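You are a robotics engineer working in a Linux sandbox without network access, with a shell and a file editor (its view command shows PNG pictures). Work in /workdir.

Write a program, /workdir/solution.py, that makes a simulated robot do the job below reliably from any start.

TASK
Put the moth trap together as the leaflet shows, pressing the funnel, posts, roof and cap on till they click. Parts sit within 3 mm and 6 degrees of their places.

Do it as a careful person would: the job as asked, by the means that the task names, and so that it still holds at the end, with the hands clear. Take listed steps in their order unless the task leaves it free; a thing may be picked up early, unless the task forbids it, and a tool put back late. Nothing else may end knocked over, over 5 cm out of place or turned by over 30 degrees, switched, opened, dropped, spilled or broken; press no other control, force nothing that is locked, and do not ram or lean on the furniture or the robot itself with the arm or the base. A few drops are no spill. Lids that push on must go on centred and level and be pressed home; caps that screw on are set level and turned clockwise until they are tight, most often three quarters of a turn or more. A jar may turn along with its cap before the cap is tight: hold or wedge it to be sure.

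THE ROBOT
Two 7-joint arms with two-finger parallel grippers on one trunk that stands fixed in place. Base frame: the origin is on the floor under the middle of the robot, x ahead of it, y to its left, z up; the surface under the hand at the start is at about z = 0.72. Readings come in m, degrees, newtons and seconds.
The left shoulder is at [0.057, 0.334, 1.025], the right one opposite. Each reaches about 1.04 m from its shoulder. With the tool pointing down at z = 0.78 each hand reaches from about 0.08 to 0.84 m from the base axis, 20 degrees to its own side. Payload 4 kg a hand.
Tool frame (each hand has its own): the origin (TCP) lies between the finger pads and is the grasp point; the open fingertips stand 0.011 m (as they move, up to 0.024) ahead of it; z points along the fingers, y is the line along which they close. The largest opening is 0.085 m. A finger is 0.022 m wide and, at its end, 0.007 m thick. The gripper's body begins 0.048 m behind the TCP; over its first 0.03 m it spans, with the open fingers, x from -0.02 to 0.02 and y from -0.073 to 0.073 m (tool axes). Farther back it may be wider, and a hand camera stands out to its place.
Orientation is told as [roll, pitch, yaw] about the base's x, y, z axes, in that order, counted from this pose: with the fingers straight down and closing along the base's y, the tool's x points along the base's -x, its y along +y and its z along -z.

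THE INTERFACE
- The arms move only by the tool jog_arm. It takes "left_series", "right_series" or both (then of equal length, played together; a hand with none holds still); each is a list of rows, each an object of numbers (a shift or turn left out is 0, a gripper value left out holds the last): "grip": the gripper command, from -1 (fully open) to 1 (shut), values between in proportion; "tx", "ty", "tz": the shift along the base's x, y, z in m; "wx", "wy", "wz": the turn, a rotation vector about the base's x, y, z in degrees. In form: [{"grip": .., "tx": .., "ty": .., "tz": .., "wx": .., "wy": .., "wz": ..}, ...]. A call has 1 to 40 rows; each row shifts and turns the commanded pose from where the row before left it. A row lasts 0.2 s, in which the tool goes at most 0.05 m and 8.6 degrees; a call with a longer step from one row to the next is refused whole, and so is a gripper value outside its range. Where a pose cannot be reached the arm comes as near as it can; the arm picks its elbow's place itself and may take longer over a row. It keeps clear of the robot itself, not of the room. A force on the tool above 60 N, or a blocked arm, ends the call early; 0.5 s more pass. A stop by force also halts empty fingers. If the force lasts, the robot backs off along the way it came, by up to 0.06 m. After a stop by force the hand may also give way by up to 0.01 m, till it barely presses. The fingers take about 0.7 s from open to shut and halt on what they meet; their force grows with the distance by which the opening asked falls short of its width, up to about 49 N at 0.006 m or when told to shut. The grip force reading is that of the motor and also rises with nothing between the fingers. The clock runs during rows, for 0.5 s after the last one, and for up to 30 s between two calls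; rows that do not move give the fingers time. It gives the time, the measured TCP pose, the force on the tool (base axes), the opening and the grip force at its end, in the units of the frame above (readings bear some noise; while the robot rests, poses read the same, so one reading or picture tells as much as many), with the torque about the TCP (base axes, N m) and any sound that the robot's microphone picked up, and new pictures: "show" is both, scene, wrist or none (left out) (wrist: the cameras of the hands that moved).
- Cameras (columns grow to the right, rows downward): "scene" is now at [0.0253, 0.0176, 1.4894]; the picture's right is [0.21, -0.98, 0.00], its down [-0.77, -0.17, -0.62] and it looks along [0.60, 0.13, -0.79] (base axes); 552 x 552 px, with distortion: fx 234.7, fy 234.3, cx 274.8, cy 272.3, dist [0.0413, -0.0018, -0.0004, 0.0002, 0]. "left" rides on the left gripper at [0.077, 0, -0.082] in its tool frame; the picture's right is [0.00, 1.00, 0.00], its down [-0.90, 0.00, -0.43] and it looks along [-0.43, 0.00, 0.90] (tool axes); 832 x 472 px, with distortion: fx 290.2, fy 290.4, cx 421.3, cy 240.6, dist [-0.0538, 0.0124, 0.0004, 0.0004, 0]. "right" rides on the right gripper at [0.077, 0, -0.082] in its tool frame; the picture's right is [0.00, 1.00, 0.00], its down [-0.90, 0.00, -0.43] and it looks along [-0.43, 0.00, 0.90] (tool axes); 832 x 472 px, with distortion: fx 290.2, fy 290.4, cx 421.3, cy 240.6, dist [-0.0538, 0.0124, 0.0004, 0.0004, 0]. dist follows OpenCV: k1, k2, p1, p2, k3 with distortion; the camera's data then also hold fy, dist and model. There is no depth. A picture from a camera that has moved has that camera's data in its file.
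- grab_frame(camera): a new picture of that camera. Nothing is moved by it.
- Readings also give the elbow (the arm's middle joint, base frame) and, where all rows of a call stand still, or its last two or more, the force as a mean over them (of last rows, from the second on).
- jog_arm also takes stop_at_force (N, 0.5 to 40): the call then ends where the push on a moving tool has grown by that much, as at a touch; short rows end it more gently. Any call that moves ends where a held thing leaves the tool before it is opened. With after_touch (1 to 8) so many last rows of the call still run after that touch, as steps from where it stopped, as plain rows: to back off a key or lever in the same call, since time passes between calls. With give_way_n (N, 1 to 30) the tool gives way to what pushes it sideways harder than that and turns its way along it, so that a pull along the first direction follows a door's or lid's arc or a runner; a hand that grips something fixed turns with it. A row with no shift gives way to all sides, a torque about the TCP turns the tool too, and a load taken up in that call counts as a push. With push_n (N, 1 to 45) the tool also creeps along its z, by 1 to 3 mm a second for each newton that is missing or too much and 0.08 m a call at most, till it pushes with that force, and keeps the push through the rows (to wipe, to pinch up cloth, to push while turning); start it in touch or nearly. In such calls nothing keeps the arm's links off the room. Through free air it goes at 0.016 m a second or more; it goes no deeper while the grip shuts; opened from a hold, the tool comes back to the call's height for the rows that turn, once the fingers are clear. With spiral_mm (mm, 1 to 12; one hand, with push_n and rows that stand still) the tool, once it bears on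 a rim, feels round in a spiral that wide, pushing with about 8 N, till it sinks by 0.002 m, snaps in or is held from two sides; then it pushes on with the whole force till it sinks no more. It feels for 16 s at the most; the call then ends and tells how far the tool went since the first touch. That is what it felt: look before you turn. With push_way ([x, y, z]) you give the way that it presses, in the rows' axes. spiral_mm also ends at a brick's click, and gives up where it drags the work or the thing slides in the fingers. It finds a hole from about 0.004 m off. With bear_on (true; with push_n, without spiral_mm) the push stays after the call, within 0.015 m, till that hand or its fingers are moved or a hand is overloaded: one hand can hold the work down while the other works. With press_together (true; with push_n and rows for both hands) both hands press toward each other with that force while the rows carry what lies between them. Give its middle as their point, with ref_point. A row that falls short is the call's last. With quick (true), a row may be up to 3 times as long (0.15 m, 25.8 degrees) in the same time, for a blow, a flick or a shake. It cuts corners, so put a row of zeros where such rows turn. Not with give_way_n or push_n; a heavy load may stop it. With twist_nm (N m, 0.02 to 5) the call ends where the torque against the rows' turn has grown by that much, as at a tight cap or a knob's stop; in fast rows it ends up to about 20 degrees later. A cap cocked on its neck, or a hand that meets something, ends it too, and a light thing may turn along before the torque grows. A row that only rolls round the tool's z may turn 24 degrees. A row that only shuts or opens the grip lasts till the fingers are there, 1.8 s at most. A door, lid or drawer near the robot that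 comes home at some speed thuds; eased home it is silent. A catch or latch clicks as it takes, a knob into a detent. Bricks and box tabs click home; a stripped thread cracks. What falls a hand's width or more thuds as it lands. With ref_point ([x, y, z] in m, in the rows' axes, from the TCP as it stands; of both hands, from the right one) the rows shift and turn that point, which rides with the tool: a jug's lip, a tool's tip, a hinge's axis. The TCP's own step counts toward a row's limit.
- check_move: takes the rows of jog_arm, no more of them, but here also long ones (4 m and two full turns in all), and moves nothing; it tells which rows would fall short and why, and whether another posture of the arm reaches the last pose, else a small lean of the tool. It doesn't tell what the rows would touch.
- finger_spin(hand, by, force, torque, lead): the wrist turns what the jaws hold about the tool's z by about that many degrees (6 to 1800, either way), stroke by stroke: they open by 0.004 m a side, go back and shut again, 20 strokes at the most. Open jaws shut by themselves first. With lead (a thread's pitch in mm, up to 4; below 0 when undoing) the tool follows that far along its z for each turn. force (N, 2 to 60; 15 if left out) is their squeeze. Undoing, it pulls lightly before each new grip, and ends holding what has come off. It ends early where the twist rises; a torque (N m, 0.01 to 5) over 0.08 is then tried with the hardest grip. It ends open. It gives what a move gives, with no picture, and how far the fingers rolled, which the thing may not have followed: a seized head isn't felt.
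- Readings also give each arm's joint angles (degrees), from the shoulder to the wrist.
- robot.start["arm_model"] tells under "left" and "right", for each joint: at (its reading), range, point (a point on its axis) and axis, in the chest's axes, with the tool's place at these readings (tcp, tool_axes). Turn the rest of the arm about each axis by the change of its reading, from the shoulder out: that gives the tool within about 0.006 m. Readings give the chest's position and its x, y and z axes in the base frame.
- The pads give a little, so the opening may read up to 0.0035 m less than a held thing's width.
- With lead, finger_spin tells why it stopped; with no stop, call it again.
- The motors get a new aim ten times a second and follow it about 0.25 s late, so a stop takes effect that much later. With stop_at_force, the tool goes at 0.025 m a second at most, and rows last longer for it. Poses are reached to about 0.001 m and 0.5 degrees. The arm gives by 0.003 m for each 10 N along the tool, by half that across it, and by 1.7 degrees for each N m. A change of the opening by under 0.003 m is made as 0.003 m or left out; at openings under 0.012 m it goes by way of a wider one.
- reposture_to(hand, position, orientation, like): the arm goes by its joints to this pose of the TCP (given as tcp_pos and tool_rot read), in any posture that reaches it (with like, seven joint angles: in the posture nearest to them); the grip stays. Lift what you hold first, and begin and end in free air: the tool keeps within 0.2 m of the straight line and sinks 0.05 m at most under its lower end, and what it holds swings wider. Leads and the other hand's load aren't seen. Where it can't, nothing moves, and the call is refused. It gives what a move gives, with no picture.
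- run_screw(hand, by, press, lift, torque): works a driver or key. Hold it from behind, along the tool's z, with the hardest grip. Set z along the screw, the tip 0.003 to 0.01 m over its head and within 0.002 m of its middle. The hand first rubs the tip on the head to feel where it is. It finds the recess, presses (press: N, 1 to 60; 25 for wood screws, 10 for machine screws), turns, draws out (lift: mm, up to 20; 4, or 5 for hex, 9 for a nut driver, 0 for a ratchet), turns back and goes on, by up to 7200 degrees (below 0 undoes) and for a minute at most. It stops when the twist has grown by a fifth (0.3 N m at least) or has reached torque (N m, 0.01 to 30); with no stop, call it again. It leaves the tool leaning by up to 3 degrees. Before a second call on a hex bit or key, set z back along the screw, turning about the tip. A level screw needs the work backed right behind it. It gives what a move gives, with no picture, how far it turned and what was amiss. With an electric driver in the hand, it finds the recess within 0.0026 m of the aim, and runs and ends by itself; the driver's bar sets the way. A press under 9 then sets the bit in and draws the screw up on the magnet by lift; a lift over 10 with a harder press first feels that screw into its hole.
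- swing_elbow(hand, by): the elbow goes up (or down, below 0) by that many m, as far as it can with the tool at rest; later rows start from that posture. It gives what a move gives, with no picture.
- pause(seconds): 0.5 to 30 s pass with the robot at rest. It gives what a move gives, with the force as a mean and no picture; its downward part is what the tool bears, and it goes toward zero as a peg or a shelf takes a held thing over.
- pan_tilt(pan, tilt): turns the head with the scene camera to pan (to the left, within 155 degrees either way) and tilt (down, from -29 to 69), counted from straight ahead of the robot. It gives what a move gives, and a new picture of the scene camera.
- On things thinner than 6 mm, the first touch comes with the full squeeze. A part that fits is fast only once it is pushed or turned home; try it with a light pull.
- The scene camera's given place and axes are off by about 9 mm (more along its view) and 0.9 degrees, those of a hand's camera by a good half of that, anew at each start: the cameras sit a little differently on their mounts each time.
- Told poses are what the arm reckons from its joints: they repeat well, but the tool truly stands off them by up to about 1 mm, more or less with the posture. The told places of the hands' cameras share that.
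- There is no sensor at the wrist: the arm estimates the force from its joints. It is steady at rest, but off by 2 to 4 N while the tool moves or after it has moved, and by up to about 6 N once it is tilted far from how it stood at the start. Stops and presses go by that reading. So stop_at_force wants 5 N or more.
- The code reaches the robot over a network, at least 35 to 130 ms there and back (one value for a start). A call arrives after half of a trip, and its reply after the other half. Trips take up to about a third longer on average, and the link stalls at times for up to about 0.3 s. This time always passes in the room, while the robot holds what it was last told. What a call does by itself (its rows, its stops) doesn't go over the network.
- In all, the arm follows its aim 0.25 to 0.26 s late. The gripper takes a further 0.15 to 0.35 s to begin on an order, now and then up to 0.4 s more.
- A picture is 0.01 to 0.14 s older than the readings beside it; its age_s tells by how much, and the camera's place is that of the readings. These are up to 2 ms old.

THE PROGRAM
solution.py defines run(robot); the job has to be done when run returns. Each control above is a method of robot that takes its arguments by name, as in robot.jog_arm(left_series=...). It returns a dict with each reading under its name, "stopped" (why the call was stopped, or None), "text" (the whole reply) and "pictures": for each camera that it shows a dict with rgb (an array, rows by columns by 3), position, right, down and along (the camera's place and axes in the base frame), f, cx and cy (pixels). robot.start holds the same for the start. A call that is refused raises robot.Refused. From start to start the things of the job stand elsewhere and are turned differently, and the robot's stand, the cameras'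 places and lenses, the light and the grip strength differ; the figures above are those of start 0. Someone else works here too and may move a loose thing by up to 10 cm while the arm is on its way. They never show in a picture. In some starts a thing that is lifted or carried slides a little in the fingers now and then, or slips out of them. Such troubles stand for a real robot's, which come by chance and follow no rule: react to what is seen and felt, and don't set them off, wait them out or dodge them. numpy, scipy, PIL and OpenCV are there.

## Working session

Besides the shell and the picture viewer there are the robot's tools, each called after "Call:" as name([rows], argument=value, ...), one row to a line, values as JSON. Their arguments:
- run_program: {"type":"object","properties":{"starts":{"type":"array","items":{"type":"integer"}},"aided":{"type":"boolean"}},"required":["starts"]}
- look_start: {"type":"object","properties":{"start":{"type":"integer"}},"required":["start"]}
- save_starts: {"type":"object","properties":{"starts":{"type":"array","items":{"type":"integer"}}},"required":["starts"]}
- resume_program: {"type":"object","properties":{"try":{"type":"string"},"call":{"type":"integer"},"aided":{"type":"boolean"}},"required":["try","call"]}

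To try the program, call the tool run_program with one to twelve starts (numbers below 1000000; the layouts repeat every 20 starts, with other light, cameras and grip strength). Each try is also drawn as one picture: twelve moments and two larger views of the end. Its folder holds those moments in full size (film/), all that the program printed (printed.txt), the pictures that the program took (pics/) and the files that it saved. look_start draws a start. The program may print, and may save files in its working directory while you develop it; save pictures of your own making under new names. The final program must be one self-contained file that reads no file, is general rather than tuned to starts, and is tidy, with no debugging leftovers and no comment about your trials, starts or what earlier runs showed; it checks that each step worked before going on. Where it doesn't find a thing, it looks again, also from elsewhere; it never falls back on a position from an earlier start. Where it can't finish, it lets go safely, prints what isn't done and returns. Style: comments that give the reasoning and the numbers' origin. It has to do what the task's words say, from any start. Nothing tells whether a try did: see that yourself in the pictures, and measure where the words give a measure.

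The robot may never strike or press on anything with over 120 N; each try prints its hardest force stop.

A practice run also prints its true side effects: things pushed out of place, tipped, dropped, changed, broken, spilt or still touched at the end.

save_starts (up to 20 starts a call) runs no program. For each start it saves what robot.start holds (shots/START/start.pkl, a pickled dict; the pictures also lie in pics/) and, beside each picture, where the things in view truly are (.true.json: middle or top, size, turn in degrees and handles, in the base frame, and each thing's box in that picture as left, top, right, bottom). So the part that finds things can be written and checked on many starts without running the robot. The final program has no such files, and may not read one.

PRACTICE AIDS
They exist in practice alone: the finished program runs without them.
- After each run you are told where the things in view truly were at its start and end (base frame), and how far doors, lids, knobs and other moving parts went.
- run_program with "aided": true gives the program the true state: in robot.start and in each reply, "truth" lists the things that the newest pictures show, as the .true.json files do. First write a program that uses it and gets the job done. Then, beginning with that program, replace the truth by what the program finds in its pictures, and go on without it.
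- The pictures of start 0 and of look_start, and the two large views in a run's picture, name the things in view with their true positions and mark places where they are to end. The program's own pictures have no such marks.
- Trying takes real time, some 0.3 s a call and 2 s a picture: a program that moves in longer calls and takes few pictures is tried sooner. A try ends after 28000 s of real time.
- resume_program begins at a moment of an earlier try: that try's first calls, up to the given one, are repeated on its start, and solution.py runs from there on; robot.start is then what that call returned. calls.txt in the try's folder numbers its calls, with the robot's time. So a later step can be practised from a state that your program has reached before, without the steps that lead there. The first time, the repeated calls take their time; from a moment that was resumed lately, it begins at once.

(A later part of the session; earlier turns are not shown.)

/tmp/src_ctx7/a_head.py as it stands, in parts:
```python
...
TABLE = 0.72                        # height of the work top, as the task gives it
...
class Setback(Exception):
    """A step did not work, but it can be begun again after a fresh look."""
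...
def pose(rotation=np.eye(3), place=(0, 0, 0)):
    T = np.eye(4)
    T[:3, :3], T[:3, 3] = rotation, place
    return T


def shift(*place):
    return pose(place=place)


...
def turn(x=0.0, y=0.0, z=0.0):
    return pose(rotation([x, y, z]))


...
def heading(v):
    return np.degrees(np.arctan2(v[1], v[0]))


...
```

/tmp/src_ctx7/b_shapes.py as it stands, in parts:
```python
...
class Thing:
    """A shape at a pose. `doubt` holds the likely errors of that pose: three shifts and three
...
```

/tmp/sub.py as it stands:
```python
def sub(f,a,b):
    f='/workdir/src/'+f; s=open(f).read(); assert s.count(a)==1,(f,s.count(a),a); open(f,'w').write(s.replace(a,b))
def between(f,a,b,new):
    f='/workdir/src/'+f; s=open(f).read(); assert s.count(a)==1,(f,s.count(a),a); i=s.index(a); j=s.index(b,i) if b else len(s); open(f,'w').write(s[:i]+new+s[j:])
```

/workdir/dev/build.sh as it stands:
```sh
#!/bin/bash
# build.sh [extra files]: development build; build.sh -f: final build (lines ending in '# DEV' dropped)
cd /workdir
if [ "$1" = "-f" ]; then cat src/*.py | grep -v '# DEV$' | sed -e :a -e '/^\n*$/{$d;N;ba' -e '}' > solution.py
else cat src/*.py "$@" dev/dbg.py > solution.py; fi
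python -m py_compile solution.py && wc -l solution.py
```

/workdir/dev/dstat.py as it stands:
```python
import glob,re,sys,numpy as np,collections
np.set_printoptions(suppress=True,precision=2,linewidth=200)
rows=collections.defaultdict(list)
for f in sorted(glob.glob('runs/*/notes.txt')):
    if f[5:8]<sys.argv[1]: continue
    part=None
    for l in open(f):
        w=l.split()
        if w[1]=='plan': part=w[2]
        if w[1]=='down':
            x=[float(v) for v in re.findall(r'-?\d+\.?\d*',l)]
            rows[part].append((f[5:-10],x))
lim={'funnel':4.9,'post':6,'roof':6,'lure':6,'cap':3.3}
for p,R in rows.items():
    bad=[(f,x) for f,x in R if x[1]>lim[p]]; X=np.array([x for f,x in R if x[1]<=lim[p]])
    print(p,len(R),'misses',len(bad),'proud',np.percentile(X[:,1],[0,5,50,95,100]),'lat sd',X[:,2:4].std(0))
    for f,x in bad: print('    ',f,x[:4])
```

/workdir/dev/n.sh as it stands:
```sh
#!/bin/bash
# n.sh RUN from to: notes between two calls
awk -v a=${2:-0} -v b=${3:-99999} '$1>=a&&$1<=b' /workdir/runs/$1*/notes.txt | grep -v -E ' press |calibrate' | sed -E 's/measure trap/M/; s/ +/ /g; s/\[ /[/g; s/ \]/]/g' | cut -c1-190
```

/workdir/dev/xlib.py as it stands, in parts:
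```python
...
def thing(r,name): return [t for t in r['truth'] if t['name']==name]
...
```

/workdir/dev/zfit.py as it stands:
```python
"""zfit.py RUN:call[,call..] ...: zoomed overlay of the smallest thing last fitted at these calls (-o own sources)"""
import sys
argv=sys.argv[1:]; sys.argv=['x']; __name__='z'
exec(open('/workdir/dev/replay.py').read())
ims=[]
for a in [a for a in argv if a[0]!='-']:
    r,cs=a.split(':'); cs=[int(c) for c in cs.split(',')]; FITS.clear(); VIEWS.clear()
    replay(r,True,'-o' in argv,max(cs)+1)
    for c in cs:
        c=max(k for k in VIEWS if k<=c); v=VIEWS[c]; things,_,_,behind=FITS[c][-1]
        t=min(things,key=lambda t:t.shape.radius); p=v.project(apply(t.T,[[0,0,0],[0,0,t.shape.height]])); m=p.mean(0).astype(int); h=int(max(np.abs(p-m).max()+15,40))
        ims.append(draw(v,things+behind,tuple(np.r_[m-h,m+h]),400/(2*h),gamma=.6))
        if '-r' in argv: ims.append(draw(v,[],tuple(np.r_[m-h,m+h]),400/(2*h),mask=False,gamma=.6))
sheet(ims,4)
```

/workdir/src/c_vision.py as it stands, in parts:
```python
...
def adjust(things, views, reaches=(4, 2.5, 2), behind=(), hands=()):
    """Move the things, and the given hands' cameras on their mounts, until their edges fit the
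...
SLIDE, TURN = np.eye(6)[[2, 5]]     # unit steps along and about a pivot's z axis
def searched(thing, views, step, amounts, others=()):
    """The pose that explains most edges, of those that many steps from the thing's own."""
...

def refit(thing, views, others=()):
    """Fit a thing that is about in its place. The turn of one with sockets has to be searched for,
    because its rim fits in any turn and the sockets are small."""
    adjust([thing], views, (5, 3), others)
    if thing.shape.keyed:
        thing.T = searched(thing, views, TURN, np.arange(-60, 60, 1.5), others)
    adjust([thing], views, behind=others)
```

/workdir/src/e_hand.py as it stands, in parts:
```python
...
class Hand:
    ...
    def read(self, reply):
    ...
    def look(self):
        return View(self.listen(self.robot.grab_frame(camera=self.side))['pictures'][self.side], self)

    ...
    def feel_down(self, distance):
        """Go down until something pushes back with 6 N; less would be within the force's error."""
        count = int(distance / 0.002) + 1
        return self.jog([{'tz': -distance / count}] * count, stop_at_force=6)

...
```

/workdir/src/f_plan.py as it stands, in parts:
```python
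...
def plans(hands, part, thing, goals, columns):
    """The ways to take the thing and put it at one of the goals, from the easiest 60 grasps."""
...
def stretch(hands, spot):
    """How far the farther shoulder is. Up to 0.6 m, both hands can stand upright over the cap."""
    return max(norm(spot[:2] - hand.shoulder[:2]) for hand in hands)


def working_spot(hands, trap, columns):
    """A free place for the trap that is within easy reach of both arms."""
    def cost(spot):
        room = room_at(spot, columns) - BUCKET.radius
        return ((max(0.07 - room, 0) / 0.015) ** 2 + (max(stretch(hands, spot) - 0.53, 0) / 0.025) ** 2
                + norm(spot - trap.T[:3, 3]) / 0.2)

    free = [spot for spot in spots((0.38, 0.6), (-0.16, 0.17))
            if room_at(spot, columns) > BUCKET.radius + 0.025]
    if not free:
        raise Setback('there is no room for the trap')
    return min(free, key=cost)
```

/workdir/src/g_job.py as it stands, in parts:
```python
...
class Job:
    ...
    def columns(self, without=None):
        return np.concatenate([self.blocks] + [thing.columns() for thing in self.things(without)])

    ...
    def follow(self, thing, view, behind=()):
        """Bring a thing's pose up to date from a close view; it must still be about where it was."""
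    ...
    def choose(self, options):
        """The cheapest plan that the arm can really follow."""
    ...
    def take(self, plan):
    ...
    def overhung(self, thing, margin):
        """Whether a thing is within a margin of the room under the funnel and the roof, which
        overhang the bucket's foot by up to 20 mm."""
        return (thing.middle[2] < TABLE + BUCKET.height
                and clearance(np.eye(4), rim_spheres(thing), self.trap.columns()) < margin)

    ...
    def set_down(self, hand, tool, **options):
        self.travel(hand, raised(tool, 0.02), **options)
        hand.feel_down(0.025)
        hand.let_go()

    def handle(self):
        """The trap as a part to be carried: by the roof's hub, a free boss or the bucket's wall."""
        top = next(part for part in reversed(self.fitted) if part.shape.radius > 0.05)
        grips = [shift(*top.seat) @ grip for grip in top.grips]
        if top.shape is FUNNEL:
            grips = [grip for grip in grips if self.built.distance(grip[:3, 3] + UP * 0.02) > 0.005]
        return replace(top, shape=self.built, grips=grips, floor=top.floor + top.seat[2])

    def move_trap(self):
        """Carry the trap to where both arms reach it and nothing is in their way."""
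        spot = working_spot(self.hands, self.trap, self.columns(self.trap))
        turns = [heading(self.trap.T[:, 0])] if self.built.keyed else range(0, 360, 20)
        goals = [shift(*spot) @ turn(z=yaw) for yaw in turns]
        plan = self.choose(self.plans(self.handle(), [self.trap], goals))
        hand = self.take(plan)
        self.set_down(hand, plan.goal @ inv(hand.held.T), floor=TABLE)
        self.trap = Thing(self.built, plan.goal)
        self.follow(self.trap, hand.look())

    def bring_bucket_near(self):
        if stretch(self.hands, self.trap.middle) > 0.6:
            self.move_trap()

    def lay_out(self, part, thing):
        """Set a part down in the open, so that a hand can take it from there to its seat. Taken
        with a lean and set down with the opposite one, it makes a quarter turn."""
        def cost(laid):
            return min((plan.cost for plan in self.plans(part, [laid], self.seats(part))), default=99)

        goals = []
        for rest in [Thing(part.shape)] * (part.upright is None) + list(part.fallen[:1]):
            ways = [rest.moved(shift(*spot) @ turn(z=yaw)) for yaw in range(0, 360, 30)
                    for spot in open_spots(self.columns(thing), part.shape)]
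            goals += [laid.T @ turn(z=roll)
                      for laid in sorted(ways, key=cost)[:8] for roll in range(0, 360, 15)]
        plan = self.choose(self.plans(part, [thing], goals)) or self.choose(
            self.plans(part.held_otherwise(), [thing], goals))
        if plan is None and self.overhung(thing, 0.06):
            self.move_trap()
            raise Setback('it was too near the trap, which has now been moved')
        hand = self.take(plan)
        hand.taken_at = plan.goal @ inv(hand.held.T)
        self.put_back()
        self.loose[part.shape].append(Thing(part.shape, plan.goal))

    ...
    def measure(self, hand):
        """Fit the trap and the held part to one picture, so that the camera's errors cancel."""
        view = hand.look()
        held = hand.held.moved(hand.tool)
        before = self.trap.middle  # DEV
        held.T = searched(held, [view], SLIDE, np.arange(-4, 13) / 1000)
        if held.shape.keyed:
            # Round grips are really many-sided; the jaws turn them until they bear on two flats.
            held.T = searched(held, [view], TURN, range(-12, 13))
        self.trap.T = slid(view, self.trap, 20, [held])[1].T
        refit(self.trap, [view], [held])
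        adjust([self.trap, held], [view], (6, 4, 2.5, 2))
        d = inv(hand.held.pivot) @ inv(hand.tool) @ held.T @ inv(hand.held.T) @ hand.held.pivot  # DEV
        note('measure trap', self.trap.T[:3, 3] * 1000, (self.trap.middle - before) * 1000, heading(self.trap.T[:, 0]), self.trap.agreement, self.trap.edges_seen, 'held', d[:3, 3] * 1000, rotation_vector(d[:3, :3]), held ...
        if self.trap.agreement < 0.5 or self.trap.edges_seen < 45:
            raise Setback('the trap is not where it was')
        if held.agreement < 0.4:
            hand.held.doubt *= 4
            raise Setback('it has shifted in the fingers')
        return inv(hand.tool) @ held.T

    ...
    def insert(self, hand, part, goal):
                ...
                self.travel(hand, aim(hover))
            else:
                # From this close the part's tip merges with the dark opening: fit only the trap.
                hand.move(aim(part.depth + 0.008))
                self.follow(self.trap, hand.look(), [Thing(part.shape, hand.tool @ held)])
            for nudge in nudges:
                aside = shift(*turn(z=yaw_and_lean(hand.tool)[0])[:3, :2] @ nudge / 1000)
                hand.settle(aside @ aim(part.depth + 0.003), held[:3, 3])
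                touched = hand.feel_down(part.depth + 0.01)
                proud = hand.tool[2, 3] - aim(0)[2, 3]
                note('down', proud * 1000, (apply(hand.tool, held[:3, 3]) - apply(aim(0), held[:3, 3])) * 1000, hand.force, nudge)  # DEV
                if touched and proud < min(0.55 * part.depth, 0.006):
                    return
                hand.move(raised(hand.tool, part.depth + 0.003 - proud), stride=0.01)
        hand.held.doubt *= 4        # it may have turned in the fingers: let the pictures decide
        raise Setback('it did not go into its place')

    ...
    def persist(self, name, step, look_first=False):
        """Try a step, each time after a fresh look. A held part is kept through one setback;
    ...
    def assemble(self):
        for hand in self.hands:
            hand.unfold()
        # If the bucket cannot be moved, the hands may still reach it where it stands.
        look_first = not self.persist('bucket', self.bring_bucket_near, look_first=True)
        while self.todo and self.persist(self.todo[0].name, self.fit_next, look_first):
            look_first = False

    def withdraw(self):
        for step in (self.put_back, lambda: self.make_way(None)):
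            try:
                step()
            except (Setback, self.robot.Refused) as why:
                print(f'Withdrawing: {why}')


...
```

View /workdir/runs/037_start131/film.png

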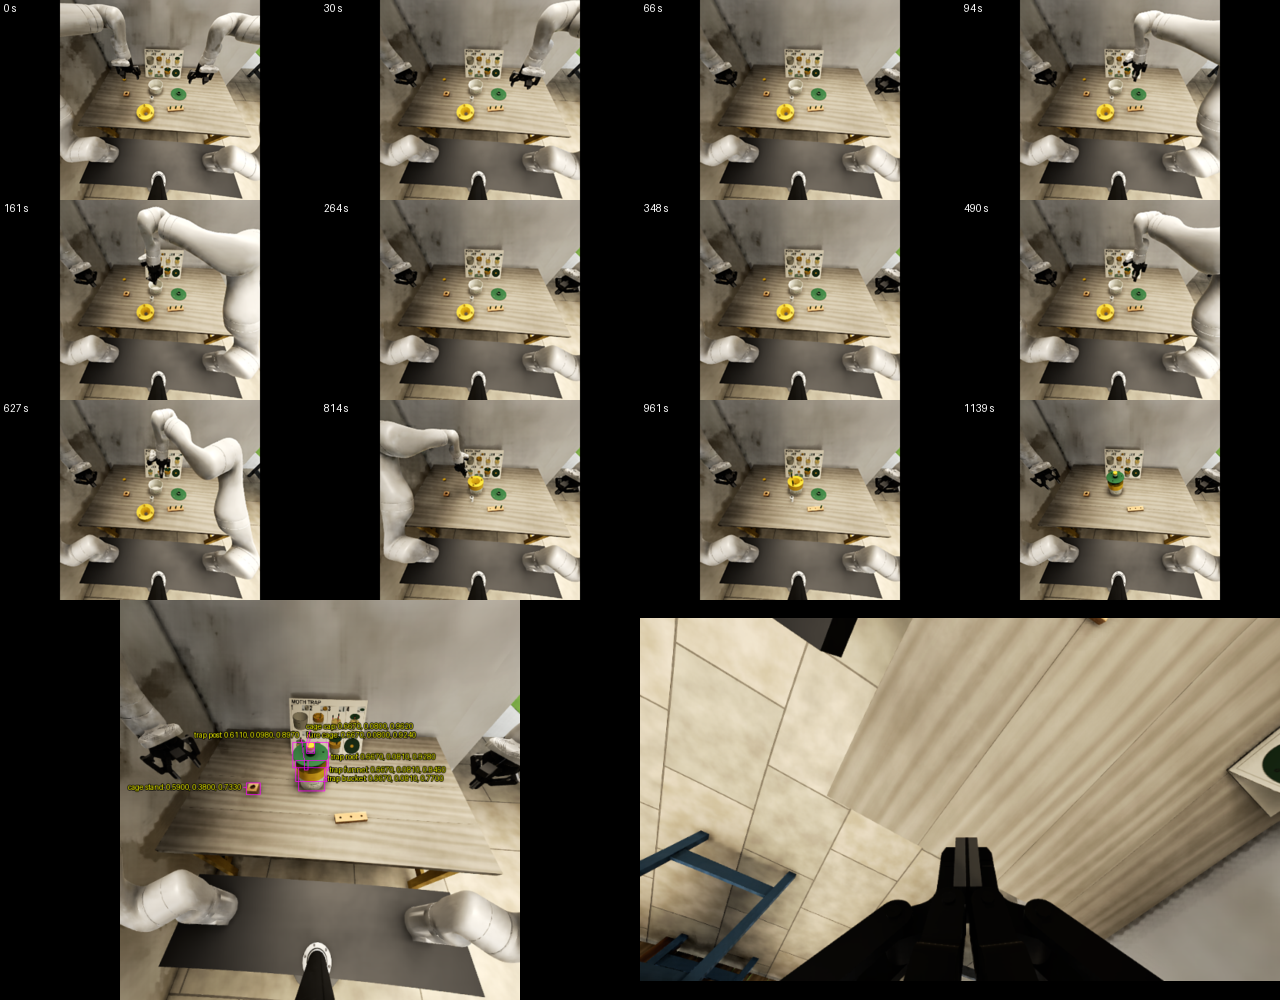

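```bash
cd /workdir
cat > /tmp/e.py <<'E'
exec(open('/workdir/dev/sub.py').read())
sub('f_plan.py','''    """A free place for the trap that is within easy reach of both arms."""''','''    """A free place for the trap that is within easy reach of both arms, if there is one."""''')
sub('f_plan.py',"""    if not free:
        raise Setback('there is no room for the trap')
    return min(free, key=cost)
""","""    return min(free, key=cost, default=None)
""")
between('g_job.py','    def move_trap(self):','    def lay_out(','''    def move_trap(self):
        """Carry the trap to where both arms reach it and nothing is in their way, if that can be
        done; returns whether it could."""
        spot = working_spot(self.hands, self.trap, self.columns(self.trap))
        turns = [heading(self.trap.T[:, 0])] if self.built.keyed else range(0, 360, 20)
        plan = spot is not None and self.choose(self.plans(
            self.handle(), [self.trap], [shift(*spot) @ turn(z=yaw) for yaw in turns]))
        if plan:
            hand = self.take(plan)
            self.set_down(hand, plan.goal @ inv(hand.held.T), floor=TABLE)
            self.trap = Thing(self.built, plan.goal)
            self.follow(self.trap, hand.look())
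        return bool(plan)

    def bring_trap_near(self):
        if stretch(self.hands, self.trap.middle) > 0.6:
            self.move_trap()

''')
sub('g_job.py',"""        if plan is None and self.overhung(thing, 0.06):
            self.move_trap()
""","""        if plan is None and self.overhung(thing, 0.06) and self.move_trap():
""")
between('g_job.py','        # If the bucket cannot be moved','    def withdraw','''        while self.todo:
            # There may be no room nearer by until the funnel has left the table. If the trap cannot
            # be moved even then, the hands may still reach it where it stands.
            ready = len(self.fitted) > 2 or self.persist('bucket', self.bring_trap_near, not self.trap)
            if not self.persist(self.todo[0].name, self.fit_next, look_first=not ready):
                return

''')
E
python /tmp/e.py && dev/build.sh
```

```text
1686 solution.py
```

Call:
run_program(starts=[131,133,134,135,136,137,138,139,140,141,142,143])

```text
start 131: the program ran to its end; ended at 425 s after 271 calls; force stops 0; side effects: none; picture: runs/038_start131/film.png
truly, at the start (base frame, m): trap bucket middle [0.669, 0.081, 0.77], turned -70.0 degrees; lure cage middle [0.53, 0.107, 0.756], turned -121.0 degrees; trap funnel middle [0.384, 0.147, 0.754], turned 167.0 degrees; trap post middle [0.443, -0.073, 0.758], turned -81.0 degrees; trap post middle [0.451, -0.123, 0.758], turned -81.0 degrees; trap post middle [0.459, -0.172, 0.758], turned -81.0 degrees; trap roof middle [0.638, -0.164, 0.733], turned 34.0 degrees; cage cap middle [0.806, 0.467, 0.728], turned 38.0 degrees; post rack middle [0.451, -0.123, 0.73], turned -81.0 degrees; cage stand middle [0.59, 0.38, 0.733], turned -90.0 degrees
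truly, at the end (base frame, m): trap bucket middle [0.378, 0.088, 0.77], turned -70.0 degrees; lure cage middle [0.377, 0.088, 0.924], turned -106.0 degrees; trap funnel middle [0.378, 0.088, 0.845], turned -167.0 degrees; trap post middle [0.391, 0.031, 0.897], turned -83.0 degrees; trap post middle [0.321, 0.105, 0.897], turned -39.0 degrees; trap roof middle [0.378, 0.088, 0.928], turned 73.0 degrees; cage cap middle [0.377, 0.088, 0.962], turned 37.0 degrees; cage stand middle [0.59, 0.38, 0.733], turned -90.0 degrees
The moth trap is put together.
calls 272 cpu 37

start 133: the program ran to its end; ended at 551 s after 351 calls; force stops 0; side effects: none; picture: runs/038_start133/film.png
truly, at the start (base frame, m): trap bucket middle [0.574, -0.082, 0.77], turned 132.0 degrees; lure cage middle [0.761, 0.297, 0.756], turned 155.0 degrees; trap funnel middle [0.596, 0.153, 0.754], turned -96.0 degrees; trap post middle [0.485, -0.294, 0.758], turned -113.0 degrees; trap post middle [0.466, -0.34, 0.758], turned -113.0 degrees; trap post middle [0.446, -0.386, 0.758], turned -113.0 degrees; trap roof middle [0.639, -0.316, 0.733], turned 4.0 degrees; cage cap middle [0.471, 0.297, 0.728], turned 0.0 degrees; post rack middle [0.466, -0.34, 0.73], turned -113.0 degrees; cage stand middle [0.54, 0.28, 0.733], turned -90.0 degrees
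truly, at the end (base frame, m): trap bucket middle [0.449, -0.024, 0.77], turned 131.0 degrees; lure cage middle [0.448, -0.025, 0.924], turned 97.0 degrees; trap funnel middle [0.449, -0.024, 0.845], turned -134.0 degrees; trap post middle [0.491, -0.066, 0.897], turned -82.0 degrees; trap post middle [0.463, 0.033, 0.897], turned -66.0 degrees; trap post middle [0.392, -0.04, 0.897], turned -66.0 degrees; trap roof middle [0.449, -0.024, 0.928], turned -14.0 degrees; cage cap middle [0.448, -0.025, 0.962], turned -104.0 degrees; post rack middle [0.466, -0.34, 0.73], turned -113.0 degrees; cage stand middle [0.54, 0.28, 0.733], turned -90.0 degrees
lure cage: it did not go into its place
The moth trap is put together.
calls 352 cpu 42

start 134: the program ran to its end; ended at 368 s after 230 calls; force stops 0; side effects: none; picture: runs/038_start134/film.png
truly, at the start (base frame, m): trap bucket middle [0.397, -0.126, 0.77], turned -77.0 degrees; lure cage middle [0.519, 0.035, 0.756], turned 132.0 degrees; trap funnel middle [0.658, 0.019, 0.754], turned 111.0 degrees; trap post middle [0.467, -0.299, 0.758], turned -100.0 degrees; trap post middle [0.459, -0.348, 0.758], turned -100.0 degrees; trap post middle [0.45, -0.398, 0.758], turned -100.0 degrees; trap roof middle [0.675, -0.198, 0.733], turned -90.0 degrees; cage cap middle [0.337, 0.179, 0.728], turned -139.0 degrees; post rack middle [0.459, -0.348, 0.73], turned -100.0 degrees; cage stand middle [0.54, 0.28, 0.733], turned -90.0 degrees
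truly, at the end (base frame, m): trap bucket middle [0.396, -0.123, 0.77], turned -77.0 degrees; lure cage middle [0.396, -0.122, 0.924], turned 132.0 degrees; trap funnel middle [0.396, -0.123, 0.845], turned 120.0 degrees; trap roof middle [0.396, -0.123, 0.928], turned -119.0 degrees; cage cap middle [0.396, -0.122, 0.962], turned -167.0 degrees; post rack middle [0.458, -0.348, 0.73], turned -100.0 degrees; cage stand middle [0.54, 0.28, 0.733], turned -90.0 degrees
The moth trap is put together.
calls 231 cpu 38

start 135: the program ran to its end; ended at 406 s after 272 calls; force stops 0; side effects: none; picture: runs/038_start135/film.png
truly, at the start (base frame, m): trap bucket middle [0.695, -0.089, 0.77], turned -107.0 degrees; lure cage middle [0.681, 0.442, 0.756], turned -54.0 degrees; trap funnel middle [0.552, 0.118, 0.754], turned -79.0 degrees; trap post middle [0.489, -0.182, 0.758], turned -61.0 degrees; trap post middle [0.513, -0.225, 0.758], turned -61.0 degrees; trap post middle [0.537, -0.269, 0.758], turned -61.0 degrees; trap roof middle [0.752, -0.357, 0.733], turned -80.0 degrees; cage cap middle [0.832, 0.041, 0.728], turned -142.0 degrees; post rack middle [0.513, -0.225, 0.73], turned -61.0 degrees; cage stand middle [0.64, 0.33, 0.733], turned -90.0 degrees
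truly, at the end (base frame, m): trap bucket middle [0.389, -0.042, 0.77], turned -88.0 degrees; lure cage middle [0.389, -0.042, 0.924], turned -111.0 degrees; trap funnel middle [0.389, -0.042, 0.845], turned -85.0 degrees; trap post middle [0.364, -0.095, 0.897], turned -10.0 degrees; trap post middle [0.355, 0.006, 0.897], turned -26.0 degrees; trap post middle [0.448, -0.037, 0.897], turned -27.0 degrees; trap roof middle [0.389, -0.042, 0.928], turned -85.0 degrees; cage cap middle [0.389, -0.042, 0.962], turned 162.0 degrees; cage stand middle [0.64, 0.33, 0.733], turned -90.0 degrees; post rack middle [0.513, -0.225, 0.73], turned -61.0 degrees
The moth trap is put together.
calls 273 cpu 35

start 136: the program ran to its end; ended at 420 s after 270 calls; force stops 0; side effects: none; picture: runs/038_start136/film.png
truly, at the start (base frame, m): trap bucket middle [0.652, -0.018, 0.77], turned 178.0 degrees; lure cage middle [0.803, 0.188, 0.756], turned 58.0 degrees; trap funnel middle [0.629, 0.23, 0.754], turned 16.0 degrees; trap post middle [0.52, -0.097, 0.758], turned -83.0 degrees; trap post middle [0.526, -0.146, 0.758], turned -83.0 degrees; trap post middle [0.532, -0.196, 0.758], turned -83.0 degrees; trap roof middle [0.724, -0.267, 0.733], turned -119.0 degrees; cage cap middle [0.841, 0.293, 0.728], turned -126.0 degrees; post rack middle [0.526, -0.146, 0.73], turned -83.0 degrees
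truly, at the end (base frame, m): trap bucket middle [0.42, 0.038, 0.77], turned -165.0 degrees; lure cage middle [0.42, 0.038, 0.924], turned -27.0 degrees; trap funnel middle [0.42, 0.038, 0.845], turned -72.0 degrees; trap post middle [0.476, 0.056, 0.897], turned -51.0 degrees; trap post middle [0.407, -0.02, 0.897], turned -51.0 degrees; trap roof middle [0.42, 0.038, 0.928], turned -72.0 degrees; cage cap middle [0.42, 0.038, 0.962], turned 147.0 degrees; cage stand middle [0.59, 0.43, 0.733], turned -90.0 degrees
The moth trap is put together.
calls 271 cpu 37

start 137: the program ran to its end; ended at 414 s after 262 calls; force stops 0; side effects: none; picture: runs/038_start137/film.png
truly, at the start (base frame, m): trap bucket middle [0.684, -0.162, 0.77], turned -75.0 degrees; lure cage middle [0.638, 0.202, 0.756], turned -81.0 degrees; trap funnel middle [0.66, 0.041, 0.754], turned -13.0 degrees; trap post middle [0.436, -0.2, 0.758], turned -59.0 degrees; trap post middle [0.462, -0.243, 0.758], turned -59.0 degrees; trap post middle [0.487, -0.286, 0.758], turned -59.0 degrees; trap roof middle [0.627, -0.473, 0.733], turned -89.0 degrees; cage cap middle [0.835, 0.19, 0.728], turned 74.0 degrees; post rack middle [0.462, -0.243, 0.73], turned -59.0 degrees
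truly, at the end (base frame, m): trap bucket middle [0.452, -0.018, 0.77], turned -53.0 degrees; lure cage middle [0.452, -0.019, 0.924], turned -107.0 degrees; trap funnel middle [0.452, -0.018, 0.845], turned -69.0 degrees; trap post middle [0.443, -0.077, 0.897], turned -53.0 degrees; trap post middle [0.507, 0.003, 0.897], turned -39.0 degrees; trap roof middle [0.452, -0.018, 0.928], turned -69.0 degrees; cage cap middle [0.452, -0.019, 0.962], turned -25.0 degrees; post rack middle [0.461, -0.243, 0.73], turned -59.0 degrees; cage stand middle [0.59, 0.28, 0.733], turned -90.0 degrees
The moth trap is put together.
calls 263 cpu 37

start 138: the program ran to its end; ended at 420 s after 259 calls; force stops 0; side effects: none; picture: runs/038_start138/film.png
truly, at the start (base frame, m): trap bucket middle [0.574, -0.036, 0.77], turned -125.0 degrees; lure cage middle [0.605, 0.428, 0.756], turned 164.0 degrees; trap funnel middle [0.643, 0.235, 0.754], turned 153.0 degrees; trap post middle [0.617, -0.194, 0.758], turned -82.0 degrees; trap post middle [0.624, -0.243, 0.758], turned -82.0 degrees; trap post middle [0.631, -0.293, 0.758], turned -82.0 degrees; trap roof middle [0.826, -0.149, 0.733], turned 60.0 degrees; cage cap middle [0.654, 0.49, 0.728], turned -72.0 degrees; post rack middle [0.624, -0.243, 0.73], turned -82.0 degrees
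truly, at the end (base frame, m): trap bucket middle [0.468, -0.001, 0.77], turned -126.0 degrees; lure cage middle [0.467, -0.002, 0.924], turned 106.0 degrees; trap funnel middle [0.468, -0.001, 0.845], turned 164.0 degrees; trap post middle [0.525, 0.013, 0.897], turned -69.0 degrees; trap post middle [0.452, -0.058, 0.897], turned -69.0 degrees; trap post middle [0.427, 0.041, 0.897], turned -37.0 degrees; trap roof middle [0.468, -0.001, 0.928], turned 164.0 degrees; cage cap middle [0.467, -0.002, 0.962], turned -133.0 degrees; cage stand middle [0.69, 0.38, 0.733], turned -90.0 degrees; post rack middle [0.624, -0.243, 0.73], turned -82.0 degrees
The moth trap is put together.
calls 260 cpu 35

start 139: the program ran to its end; ended at 388 s after 254 calls; force stops 0; side effects: none; picture: runs/038_start139/film.png
truly, at the start (base frame, m): trap bucket middle [0.643, 0.02, 0.77], turned -3.0 degrees; lure cage middle [0.766, 0.232, 0.756], turned -66.0 degrees; trap funnel middle [0.583, 0.215, 0.754], turned 180.0 degrees; trap post middle [0.444, -0.097, 0.758], turned -90.0 degrees; trap post middle [0.445, -0.147, 0.758], turned -90.0 degrees; trap post middle [0.445, -0.197, 0.758], turned -90.0 degrees; trap roof middle [0.605, -0.21, 0.733], turned 77.0 degrees; cage cap middle [0.447, 0.361, 0.728], turned -170.0 degrees; post rack middle [0.445, -0.147, 0.73], turned -90.0 degrees; cage stand middle [0.54, 0.38, 0.733], turned -90.0 degrees
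truly, at the end (base frame, m): trap bucket middle [0.4, 0.069, 0.77], turned 17.0 degrees; lure cage middle [0.399, 0.068, 0.924], turned -151.0 degrees; trap funnel middle [0.4, 0.069, 0.845], turned 169.0 degrees; trap post middle [0.456, 0.088, 0.897], turned -70.0 degrees; trap post middle [0.389, 0.011, 0.897], turned -71.0 degrees; trap post middle [0.355, 0.107, 0.897], turned -41.0 degrees; trap roof middle [0.4, 0.069, 0.928], turned 169.0 degrees; cage cap middle [0.399, 0.068, 0.962], turned 104.0 degrees; cage stand middle [0.54, 0.38, 0.733], turned -90.0 degrees; post rack middle [0.444, -0.147, 0.73], turned -90.0 degrees
The moth trap is put together.
calls 255 cpu 36

start 140: the program ran to its end; ended at 406 s after 272 calls; force stops 0; side effects: none; picture: runs/038_start140/film.png
truly, at the start (base frame, m): trap bucket middle [0.66, 0.1, 0.77], turned -90.0 degrees; lure cage middle [0.678, 0.452, 0.756], turned -112.0 degrees; trap funnel middle [0.523, 0.3, 0.754], turned -62.0 degrees; trap post middle [0.522, -0.111, 0.758], turned -73.0 degrees; trap post middle [0.536, -0.159, 0.758], turned -73.0 degrees; trap post middle [0.551, -0.207, 0.758], turned -73.0 degrees; trap roof middle [0.742, -0.116, 0.733], turned 173.0 degrees; cage cap middle [0.59, 0.568, 0.728], turned 16.0 degrees; post rack middle [0.536, -0.159, 0.73], turned -73.0 degrees
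truly, at the end (base frame, m): trap bucket middle [0.431, 0.042, 0.77], turned -88.0 degrees; lure cage middle [0.431, 0.042, 0.924], turned -175.0 degrees; trap funnel middle [0.431, 0.042, 0.845], turned -135.0 degrees; trap post middle [0.374, 0.027, 0.897], turned -29.0 degrees; trap post middle [0.446, 0.099, 0.897], turned -43.0 degrees; trap post middle [0.472, 0.001, 0.897], turned -43.0 degrees; trap roof middle [0.431, 0.042, 0.928], turned -135.0 degrees; cage cap middle [0.431, 0.042, 0.962], turned -59.0 degrees; cage stand middle [0.59, 0.48, 0.733], turned -90.0 degrees
The moth trap is put together.
calls 273 cpu 35

start 141: the program ran to its end; ended at 431 s after 264 calls; force stops 0; side effects: none; picture: runs/038_start141/film.png
truly, at the start (base frame, m): trap bucket middle [0.73, -0.154, 0.77], turned -113.0 degrees; lure cage middle [0.792, 0.211, 0.756], turned 122.0 degrees; trap funnel middle [0.61, 0.067, 0.754], turned -64.0 degrees; trap post middle [0.444, -0.169, 0.758], turned -76.0 degrees; trap post middle [0.456, -0.218, 0.758], turned -76.0 degrees; trap post middle [0.468, -0.266, 0.758], turned -76.0 degrees; trap roof middle [0.649, -0.396, 0.733], turned -155.0 degrees; cage cap middle [0.78, 0.052, 0.728], turned -66.0 degrees; post rack middle [0.456, -0.218, 0.73], turned -76.0 degrees; cage stand middle [0.59, 0.33, 0.733], turned -90.0 degrees
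truly, at the end (base frame, m): trap bucket middle [0.401, -0.002, 0.77], turned -74.0 degrees; lure cage middle [0.4, -0.003, 0.924], turned 43.0 degrees; trap funnel middle [0.401, -0.002, 0.845], turned -79.0 degrees; trap post middle [0.381, -0.058, 0.897], turned -94.0 degrees; trap roof middle [0.401, -0.002, 0.928], turned -79.0 degrees; cage cap middle [0.4, -0.003, 0.962], turned -146.0 degrees; cage stand middle [0.59, 0.33, 0.733], turned -90.0 degrees; post rack middle [0.456, -0.218, 0.73], turned -76.0 degrees
The moth trap is put together.
calls 265 cpu 37

start 142: the program ran to its end; ended at 404 s after 252 calls; force stops 0; side effects: none; picture: runs/038_start142/film.png
truly, at the start (base frame, m): trap bucket middle [0.456, 0.029, 0.77], turned 160.0 degrees; lure cage middle [0.785, 0.421, 0.756], turned 72.0 degrees; trap funnel middle [0.492, 0.249, 0.754], turned -8.0 degrees; trap post middle [0.508, -0.163, 0.758], turned -71.0 degrees; trap post middle [0.524, -0.21, 0.758], turned -71.0 degrees; trap post middle [0.54, -0.258, 0.758], turned -71.0 degrees; trap roof middle [0.725, -0.233, 0.733], turned 71.0 degrees; cage cap middle [0.635, 0.479, 0.728], turned -21.0 degrees; post rack middle [0.524, -0.21, 0.73], turned -71.0 degrees; cage stand middle [0.54, 0.43, 0.733], turned -90.0 degrees
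truly, at the end (base frame, m): trap bucket middle [0.456, 0.029, 0.77], turned 159.0 degrees; lure cage middle [0.456, 0.029, 0.924], turned -20.0 degrees; trap funnel middle [0.456, 0.029, 0.845], turned -1.0 degrees; trap post middle [0.507, -0.001, 0.897], turned -57.0 degrees; trap post middle [0.457, 0.088, 0.897], turned -40.0 degrees; trap post middle [0.405, 0.0, 0.897], turned -41.0 degrees; trap roof middle [0.456, 0.029, 0.928], turned 119.0 degrees; cage cap middle [0.456, 0.029, 0.962], turned -67.0 degrees; cage stand middle [0.54, 0.43, 0.733], turned -90.0 degrees; post rack middle [0.524, -0.21, 0.73], turned -71.0 degrees
The moth trap is put together.
calls 253 cpu 38

start 143: the program ran to its end; ended at 385 s after 248 calls; force stops 0; side effects: none; picture: runs/038_start143/film.png
truly, at the start (base frame, m): trap bucket middle [0.428, -0.123, 0.77], turned 108.0 degrees; lure cage middle [0.664, -0.001, 0.756], turned 171.0 degrees; trap funnel middle [0.567, 0.153, 0.754], turned 93.0 degrees; trap post middle [0.43, -0.298, 0.758], turned -74.0 degrees; trap post middle [0.444, -0.347, 0.758], turned -74.0 degrees; trap post middle [0.457, -0.395, 0.758], turned -74.0 degrees; trap roof middle [0.676, -0.326, 0.733], turned -90.0 degrees; cage cap middle [0.425, 0.016, 0.728], turned -180.0 degrees; post rack middle [0.444, -0.347, 0.73], turned -74.0 degrees; cage stand middle [0.54, 0.28, 0.733], turned -90.0 degrees
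truly, at the end (base frame, m): trap bucket middle [0.427, -0.122, 0.77], turned 108.0 degrees; lure cage middle [0.427, -0.121, 0.924], turned 127.0 degrees; trap funnel middle [0.427, -0.122, 0.845], turned 44.0 degrees; trap post middle [0.386, -0.079, 0.897], turned -75.0 degrees; trap post middle [0.411, -0.178, 0.897], turned -45.0 degrees; trap post middle [0.485, -0.107, 0.897], turned -30.0 degrees; trap roof middle [0.427, -0.122, 0.928], turned -76.0 degrees; cage cap middle [0.427, -0.121, 0.962], turned 179.0 degrees; post rack middle [0.444, -0.347, 0.73], turned -74.0 degrees; cage stand middle [0.54, 0.28, 0.733], turned -90.0 degrees
The moth trap is put together.
calls 249 cpu 39
```

```bash
cd /workdir && export OMP_NUM_THREADS=1 OPENBLAS_NUM_THREADS=1 && dev/n.sh 038_start133 190 360 | cut -c1-240; python dev/dstat.py 037 | tail -30
```

```text
194 gripped 44.1 [0.74 -0.05 -0.58]
197 M [449.87 -20.77 719.75] [-0.17 -0.09 -0.25] -44.25 0.9 288 held [0.03 -0.15 -0.2] [0.15 0.04 -0.31] 0.73 142
204 down 0.96 [-0.34 0.29 0.96] [-0.1 1.1 1.8] (0, 0)
214 follow [450.06 -20.16 829.64] [0.17 0.57 -0.51] 0.82 191
214 sits 0.08 0.49 0.82 162 clicked True
216 plan lure cage left 2.82 [0.76 0.3 0.8 163.19 -3.4 -11.71 0.] [0.45 -0.02 0.96 60.6 -10.07 5.74 0.]
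219 follow [761.36 296.42 756.02] [-0.29 -0.24 -1.22] 0.94 85
221 follow [761.04 296.47 756.04] [-0.32 0.04 0.02] 0.85 93
228 gripped 34.4 [-0.34 0.44 0.92]
230 M [449.01 -23.22 720.17] [-0.99 -2.93 0.17] -44.52 0.93 158 held [-0.42 -0.19 6.68] [-0.26 -0.52 0.02] 0.64 63
232 follow [449.18 -23.23 830.23] [0.12 -0.14 0.08] 0.95 157
238 down 43.79 [-0.42 0.12 43.8] [1.4 0.7 -0.3] (0, 0)
241 down -6.11 [0.26 1.01 -6.1] [1.1 -0.6 2.3] (1.2, 0)
248 down 44.39 [0.15 -0.78 44.38] [0.3 -0.5 1.2] (-1.2, 0)
251 M [448.85 -23.61 720.29] [-0.31 -0.09 0.29] -44.53 0.95 155 held [-0.41 -0.13 6.75] [-0.15 -0.71 0.01] 0.68 66
253 follow [448.86 -23.37 830.15] [-0.02 -0.05 0.] 0.95 159
259 down -6.17 [0.35 -0.29 -6.17] [1. -0.5 3.2] (0, 0)
266 down -6.17 [-1.44 0.33 -6.16] [-0.1 -0.3 0.9] (0, 1.2)
272 down 43.73 [1.31 -0.84 43.74] [-0.8 -0.9 1.3] (0, -1.2)
275 M [447.47 -25.04 720.19] [-1.37 -1.42 0.19] -44.29 0.93 155 held [-0.42 -0.14 6.8] [-0.07 -0.91 0.01] 0.64 62
277 follow [447.45 -24.37 830.14] [-0.04 0.42 -0.01] 0.96 160
283 down -6.21 [-1.02 1.54 -6.2] [0. -1.1 1.6] (1.3, 1.3)
290 down 45.39 [-0.11 -2.16 45.4] [0.1 0.5 3.8] (-1.3, -1.3)
293 down -6.21 [1.98 1.25 -6.22] [-0.4 0.6 2.6] (1.3, -1.3)
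298 down 44.19 [-0.82 0.81 44.18] [0.5 -1. 2.2] (-1.3, 1.3)
299 SETBACK lure cage it did not go into its place
307 found trap [449.17 -23.53 719.52] -44.29 0.9 next is on False
310 M [448.35 -25.4 720.17] [-0.67 -1.58 0.17] -44.16 0.95 153 held [0.66 -0.02 -0.42] [-0.01 -0.97 0.] 0.96 87
312 follow [448.22 -24.88 830.09] [-0.27 0.27 -0.06] 0.95 159
318 down 0.73 [0.05 -0.05 0.73] [0.3 -1.1 2.1] (0, 0)
321 follow [448.29 -24.81 839.94] [0.06 0.07 -0.06] 0.89 193
321 sits 1.11 0.25 0.98 65 clicked False
322 plan cap left 0.7 [0.47 0.3 0.74 149.89 0.01 -0.03 0.] [0.45 -0.02 0.98 45.77 -0.17 0.01 0.]
325 follow [471.37 297.29 727.63] [-0.26 1. -0.15] 0.81 50
327 follow [470.87 297.34 727.25] [-0.5 0.05 -0.38] 0.82 51
334 gripped 36.7 [-0.2 0.99 0.25]
336 M [447.64 -25.87 719.79] [-0.24 -0.68 -0.21] -44.14 0.83 139 held [-0.26 -0.08 0.37] [0. 0.04 0.] 0.97 33
338 follow [448.09 -25.37 839.68] [0.04 0.12 -0.32] 0.8 135
344 down 0.75 [0.41 0.07 0.75] [1.1 -1.9 2.8] (0, 0)
351 follow [448.15 -25.45 844.88] [0.06 -0.09 -0.12] 0.88 185
351 sits 0.63 0.73 0.98 47 clicked True
funnel 24 misses 0 proud [0.55 0.64 1.13 1.4  1.42] lat sd [0.46 0.46]
post 72 misses 0 proud [0.4  0.54 0.94 1.38 1.52] lat sd [0.38 0.39]
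roof 24 misses 0 proud [0.56 0.65 1.16 1.69 1.71] lat sd [0.37 0.31]
lure 34 misses 5 proud [-6.21 -6.19  0.95  2.03  2.12] lat sd [0.6  0.48]
     038_start133 [238.0, 43.79, -0.42, 0.12]
     038_start133 [248.0, 44.39, 0.15, -0.78]
     038_start133 [272.0, 43.73, 1.31, -0.84]
     038_start133 [290.0, 45.39, -0.11, -2.16]
     038_start133 [298.0, 44.19, -0.82, 0.81]
cap 28 misses 4 proud [-0.76  0.14  0.87  1.47  1.71] lat sd [0.46 0.39]
     037_start124 [270.0, 6.11, -0.6, -0.67]
     037_start130 [269.0, 4.38, 0.42, -0.19]
     038_start140 [258.0, 5.49, 0.04, -1.1]
     038_start142 [238.0, 4.14, 0.95, 0.29]
```

```bash
cd /workdir && export OMP_NUM_THREADS=1 OPENBLAS_NUM_THREADS=1 && python dev/zfit.py -r 038_start133:229,309 2>&1 | tail -3
```

```text
lure cage: it did not go into its place
end of log 'left_tool_rot'
```

View /workdir/pics/m.png

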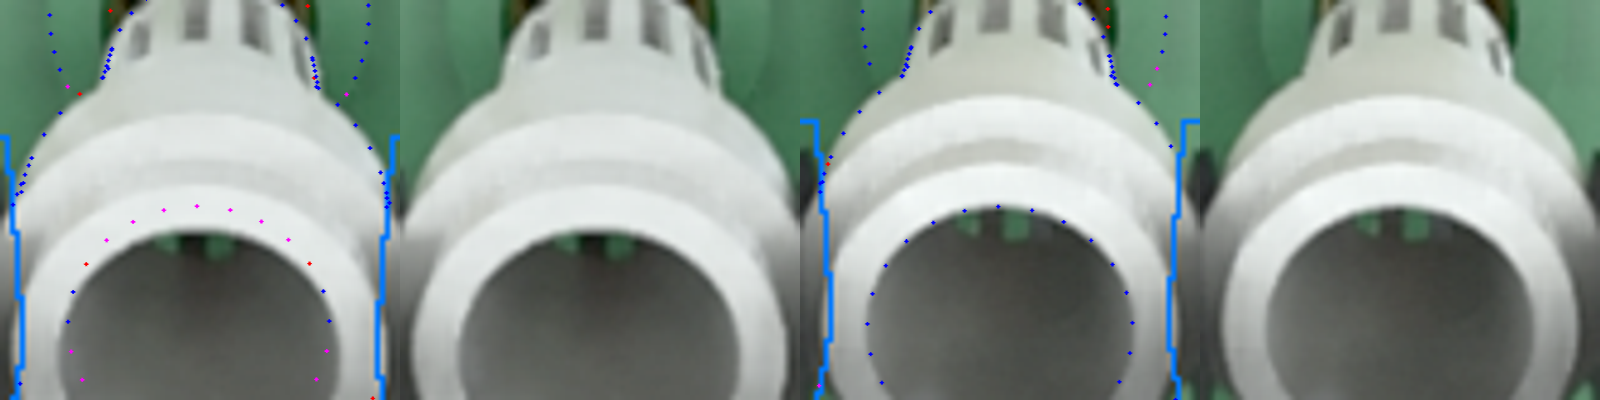

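```bash
cd /workdir && export OMP_NUM_THREADS=1 OPENBLAS_NUM_THREADS=1 && cat > /tmp/e.py <<'E'
exec(open('/workdir/dev/sub.py').read())
sub('g_job.py',"""        held.T = searched(held, [view], SLIDE, np.arange(-4, 13) / 1000)
""","""        # It may have slid down in the fingers, but its flanks alone fit at any depth.
        lower = searched(held, [view], SLIDE, np.arange(-4, 13) / 1000)
        held.T = max(held.T, lower, key=lambda T: merit_from(T, held, view))
""")
sub('c_vision.py',"""def refit(thing, views, others=()):""",'''def merit_from(T, thing, view):
    """How well the thing comes to fit the view if the fit begins at this pose."""
    trial = Thing(thing.shape, T, thing.doubt, thing.pivot)
    adjust([trial], [view], (6, 4, 2.5, 2))
    return trial.merit


def refit(thing, views, others=()):''')
sub('g_job.py',"hand.feel_down(part.depth + 0.01)","hand.feel_down(part.depth + 0.016)")
E
python /tmp/e.py; grep -H "measure trap" runs/03[2-8]_*/notes.txt | python -c "
import sys,re
for l in sys.stdin:
    m=re.search(r'held \[(.*?)\] \[(.*?)\] (\S+) (\S+)',l); v=[float(x) for x in m[1].split()]
    if abs(v[2])>2 or float(m[3])<.6: print(l.split('/')[1],l.split(':')[1].split()[0],v,m[2],m[3],m[4])
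"
```

```text
036_start114 68 [-1.14, 0.19, 2.04] -0.86 -0.68  3.87 0.91 213
036_start118 292 [-0.03, 0.02, -3.16] -0.01 -0.1  -0.   1.0 91
036_start120 278 [-0.2, 0.17, 3.08] 0.01 0.07 0.   0.94 32
037_start126 211 [0.08, 0.06, -0.22] -0.47  0.04 -0.44 0.59 129
037_start128 303 [0.02, 0.03, 5.83] -0.    0.04  0.   0.91 31
038_start133 230 [-0.42, -0.19, 6.68] -0.26 -0.52  0.02 0.64 63
038_start133 251 [-0.41, -0.13, 6.75] -0.15 -0.71  0.01 0.68 66
038_start133 275 [-0.42, -0.14, 6.8] -0.07 -0.91  0.01 0.64 62
```

```bash
cd /workdir && export OMP_NUM_THREADS=1 OPENBLAS_NUM_THREADS=1 && (python dev/replay.py 038_start133 240 2>&1 | grep -E "measure" | cut -c1-200 ) & (cd /workdir; export OMP_NUM_THREADS=1 OPENBLAS_NUM_THREADS=1; python dev/replay.py 037_start128 2>&1 | grep -E "measure|down|end of" | cut -c1-200); wait; cd /workdir; dev/n.sh 037_start128 295 330 | cut -c1-200
```

```text
60 measure trap [448.76 -22.98 719.92] [-1.06 -2.24 -0.08] 0.11 0.98 191 held [ 0.2  -0.04  0.22] [-0.02  0.11  0.29] 0.78 210
101 measure trap [450.22 -21.79 719.01] [ 1.2   1.31 -0.99] -44.43 0.96 295 held [-0.01 -0.05  0.38] [ 0.12 -0.04 -0.  ] 0.9 37
135 measure trap [450.48 -21.34 719.  ] [ 0.4   0.49 -1.  ] -43.79 0.87 240 held [-0.   -0.09  0.78] [-0.09 -0.01  0.  ] 0.98 41
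168 measure trap [449.64 -20.92 719.67] [-0.83  0.28 -0.33] -44.19 0.87 274 held [-0.01 -0.08  0.55] [ 0.11 -0.04 -0.  ] 1.0 42
197 measure trap [449.87 -20.77 719.75] [-0.17 -0.09 -0.25] -44.25 0.9 288 held [ 0.03 -0.15 -0.2 ] [ 0.15  0.04 -0.31] 0.73 142
230 measure trap [449.01 -23.24 720.16] [-0.99 -2.94  0.16] -44.51 0.96 157 held [ 0.43 -0.02 -0.07] [-0.21 -0.25  0.  ] 0.92 86
55 measure trap [457.09  -7.57 720.06] [-0.56  0.64  0.06] 0.0 0.98 194 held [0.4  0.   0.06] [-0.08 -0.08 -0.9 ] 0.84 222
61 down 1.1 [ 0.05 -0.34  1.32] [-1.1 -0.2  2.4] (0, 0)
97 measure trap [457.14  -9.06 720.12] [ 0.23 -0.65  0.12] -104.89 0.98 319 held [ 0.06  0.02 -0.18] [0.04 0.17 0.  ] 1.0 43
104 down 1.11 [ 0.49 -0.12  1.11] [-0.2  1.7  5.4] (0, 0)
129 measure trap [458.38  -8.29 719.98] [ 0.36  0.07 -0.02] -104.62 0.92 343 held [ 0.02  0.03 -0.54] [0.07 0.08 0.  ] 0.98 41
137 down 1.48 [-0.11  0.45  1.48] [1.3 0.2 4.7] (0, 0)
163 measure trap [458.23  -8.23 720.3 ] [ 0.06 -0.    0.3 ] -104.3 0.86 221 held [ 0.04  0.33 -0.08] [-0.92  0.13 -0.01] 0.76 35
171 down 1.19 [0.4  0.1  1.19] [ 2.  -2.   4.2] (0, 0)
192 measure trap [457.19  -8.79 720.42] [-0.51 -0.01  0.42] -104.5 0.94 219 held [ 0.2  -0.02 -0.18] [-0.22 -0.06 -0.36] 0.68 144
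199 down 1.61 [ 0.16 -0.14  1.61] [2.2 1.2 3.8] (0, 0)
228 measure trap [455.78  -9.3  720.35] [-0.89 -0.44  0.35] -105.01 0.92 176 held [-0.02 -0.04 -0.22] [-0.03 -0.16  0.  ] 0.97 91
235 down 1.0 [0.39 0.32 1.  ] [-0.7  0.6  3.2] (0, 0)
303 measure trap [457.57  -8.96 720.28] [-0.14 -0.34  0.28] -104.93 0.99 101 held [-0.09 -0.01  3.99] [ 0.   -0.01  0.  ] 0.94 30
309 down 1.08 [ 0.16 -0.21  1.07] [-0.8 -0.5  5.4] (0, 0)
300 gripped 36.4 [0.26 -0.21 0.63]
303 M [457.57 -8.96 720.28] [-0.14 -0.34 0.28] -104.93 0.99 101 held [0.02 0.03 5.83] [-0. 0.04 0.] 0.91 31
305 follow [457.68 -8.58 840.11] [0.18 0.28 0.11] 0.99 103
309 down -0.76 [0.24 -0.13 -0.77] [-0.8 -0.5 5.4] (0, 0)
312 follow [457.3 -9.13 845.12] [-0.38 -0.55 0.12] 0.77 89
312 sits 1.08 0.2 1.0 44 clicked False
316 follow [456.8 -7.93 845.39] [-0.5 1.2 0.27] 0.88 180
326 follow [457.03 -7.88 845.2] [0.24 0.05 -0.19] 0.9 181
326 sits 1.76 0.1 0.93 26 clicked True
327 unfold right [-71.6, 40.2, -94.0, 92.1, 40.1, 91.0, 102.5]
```

```bash
cd /workdir && dev/build.sh
```

```text
1695 solution.py
```

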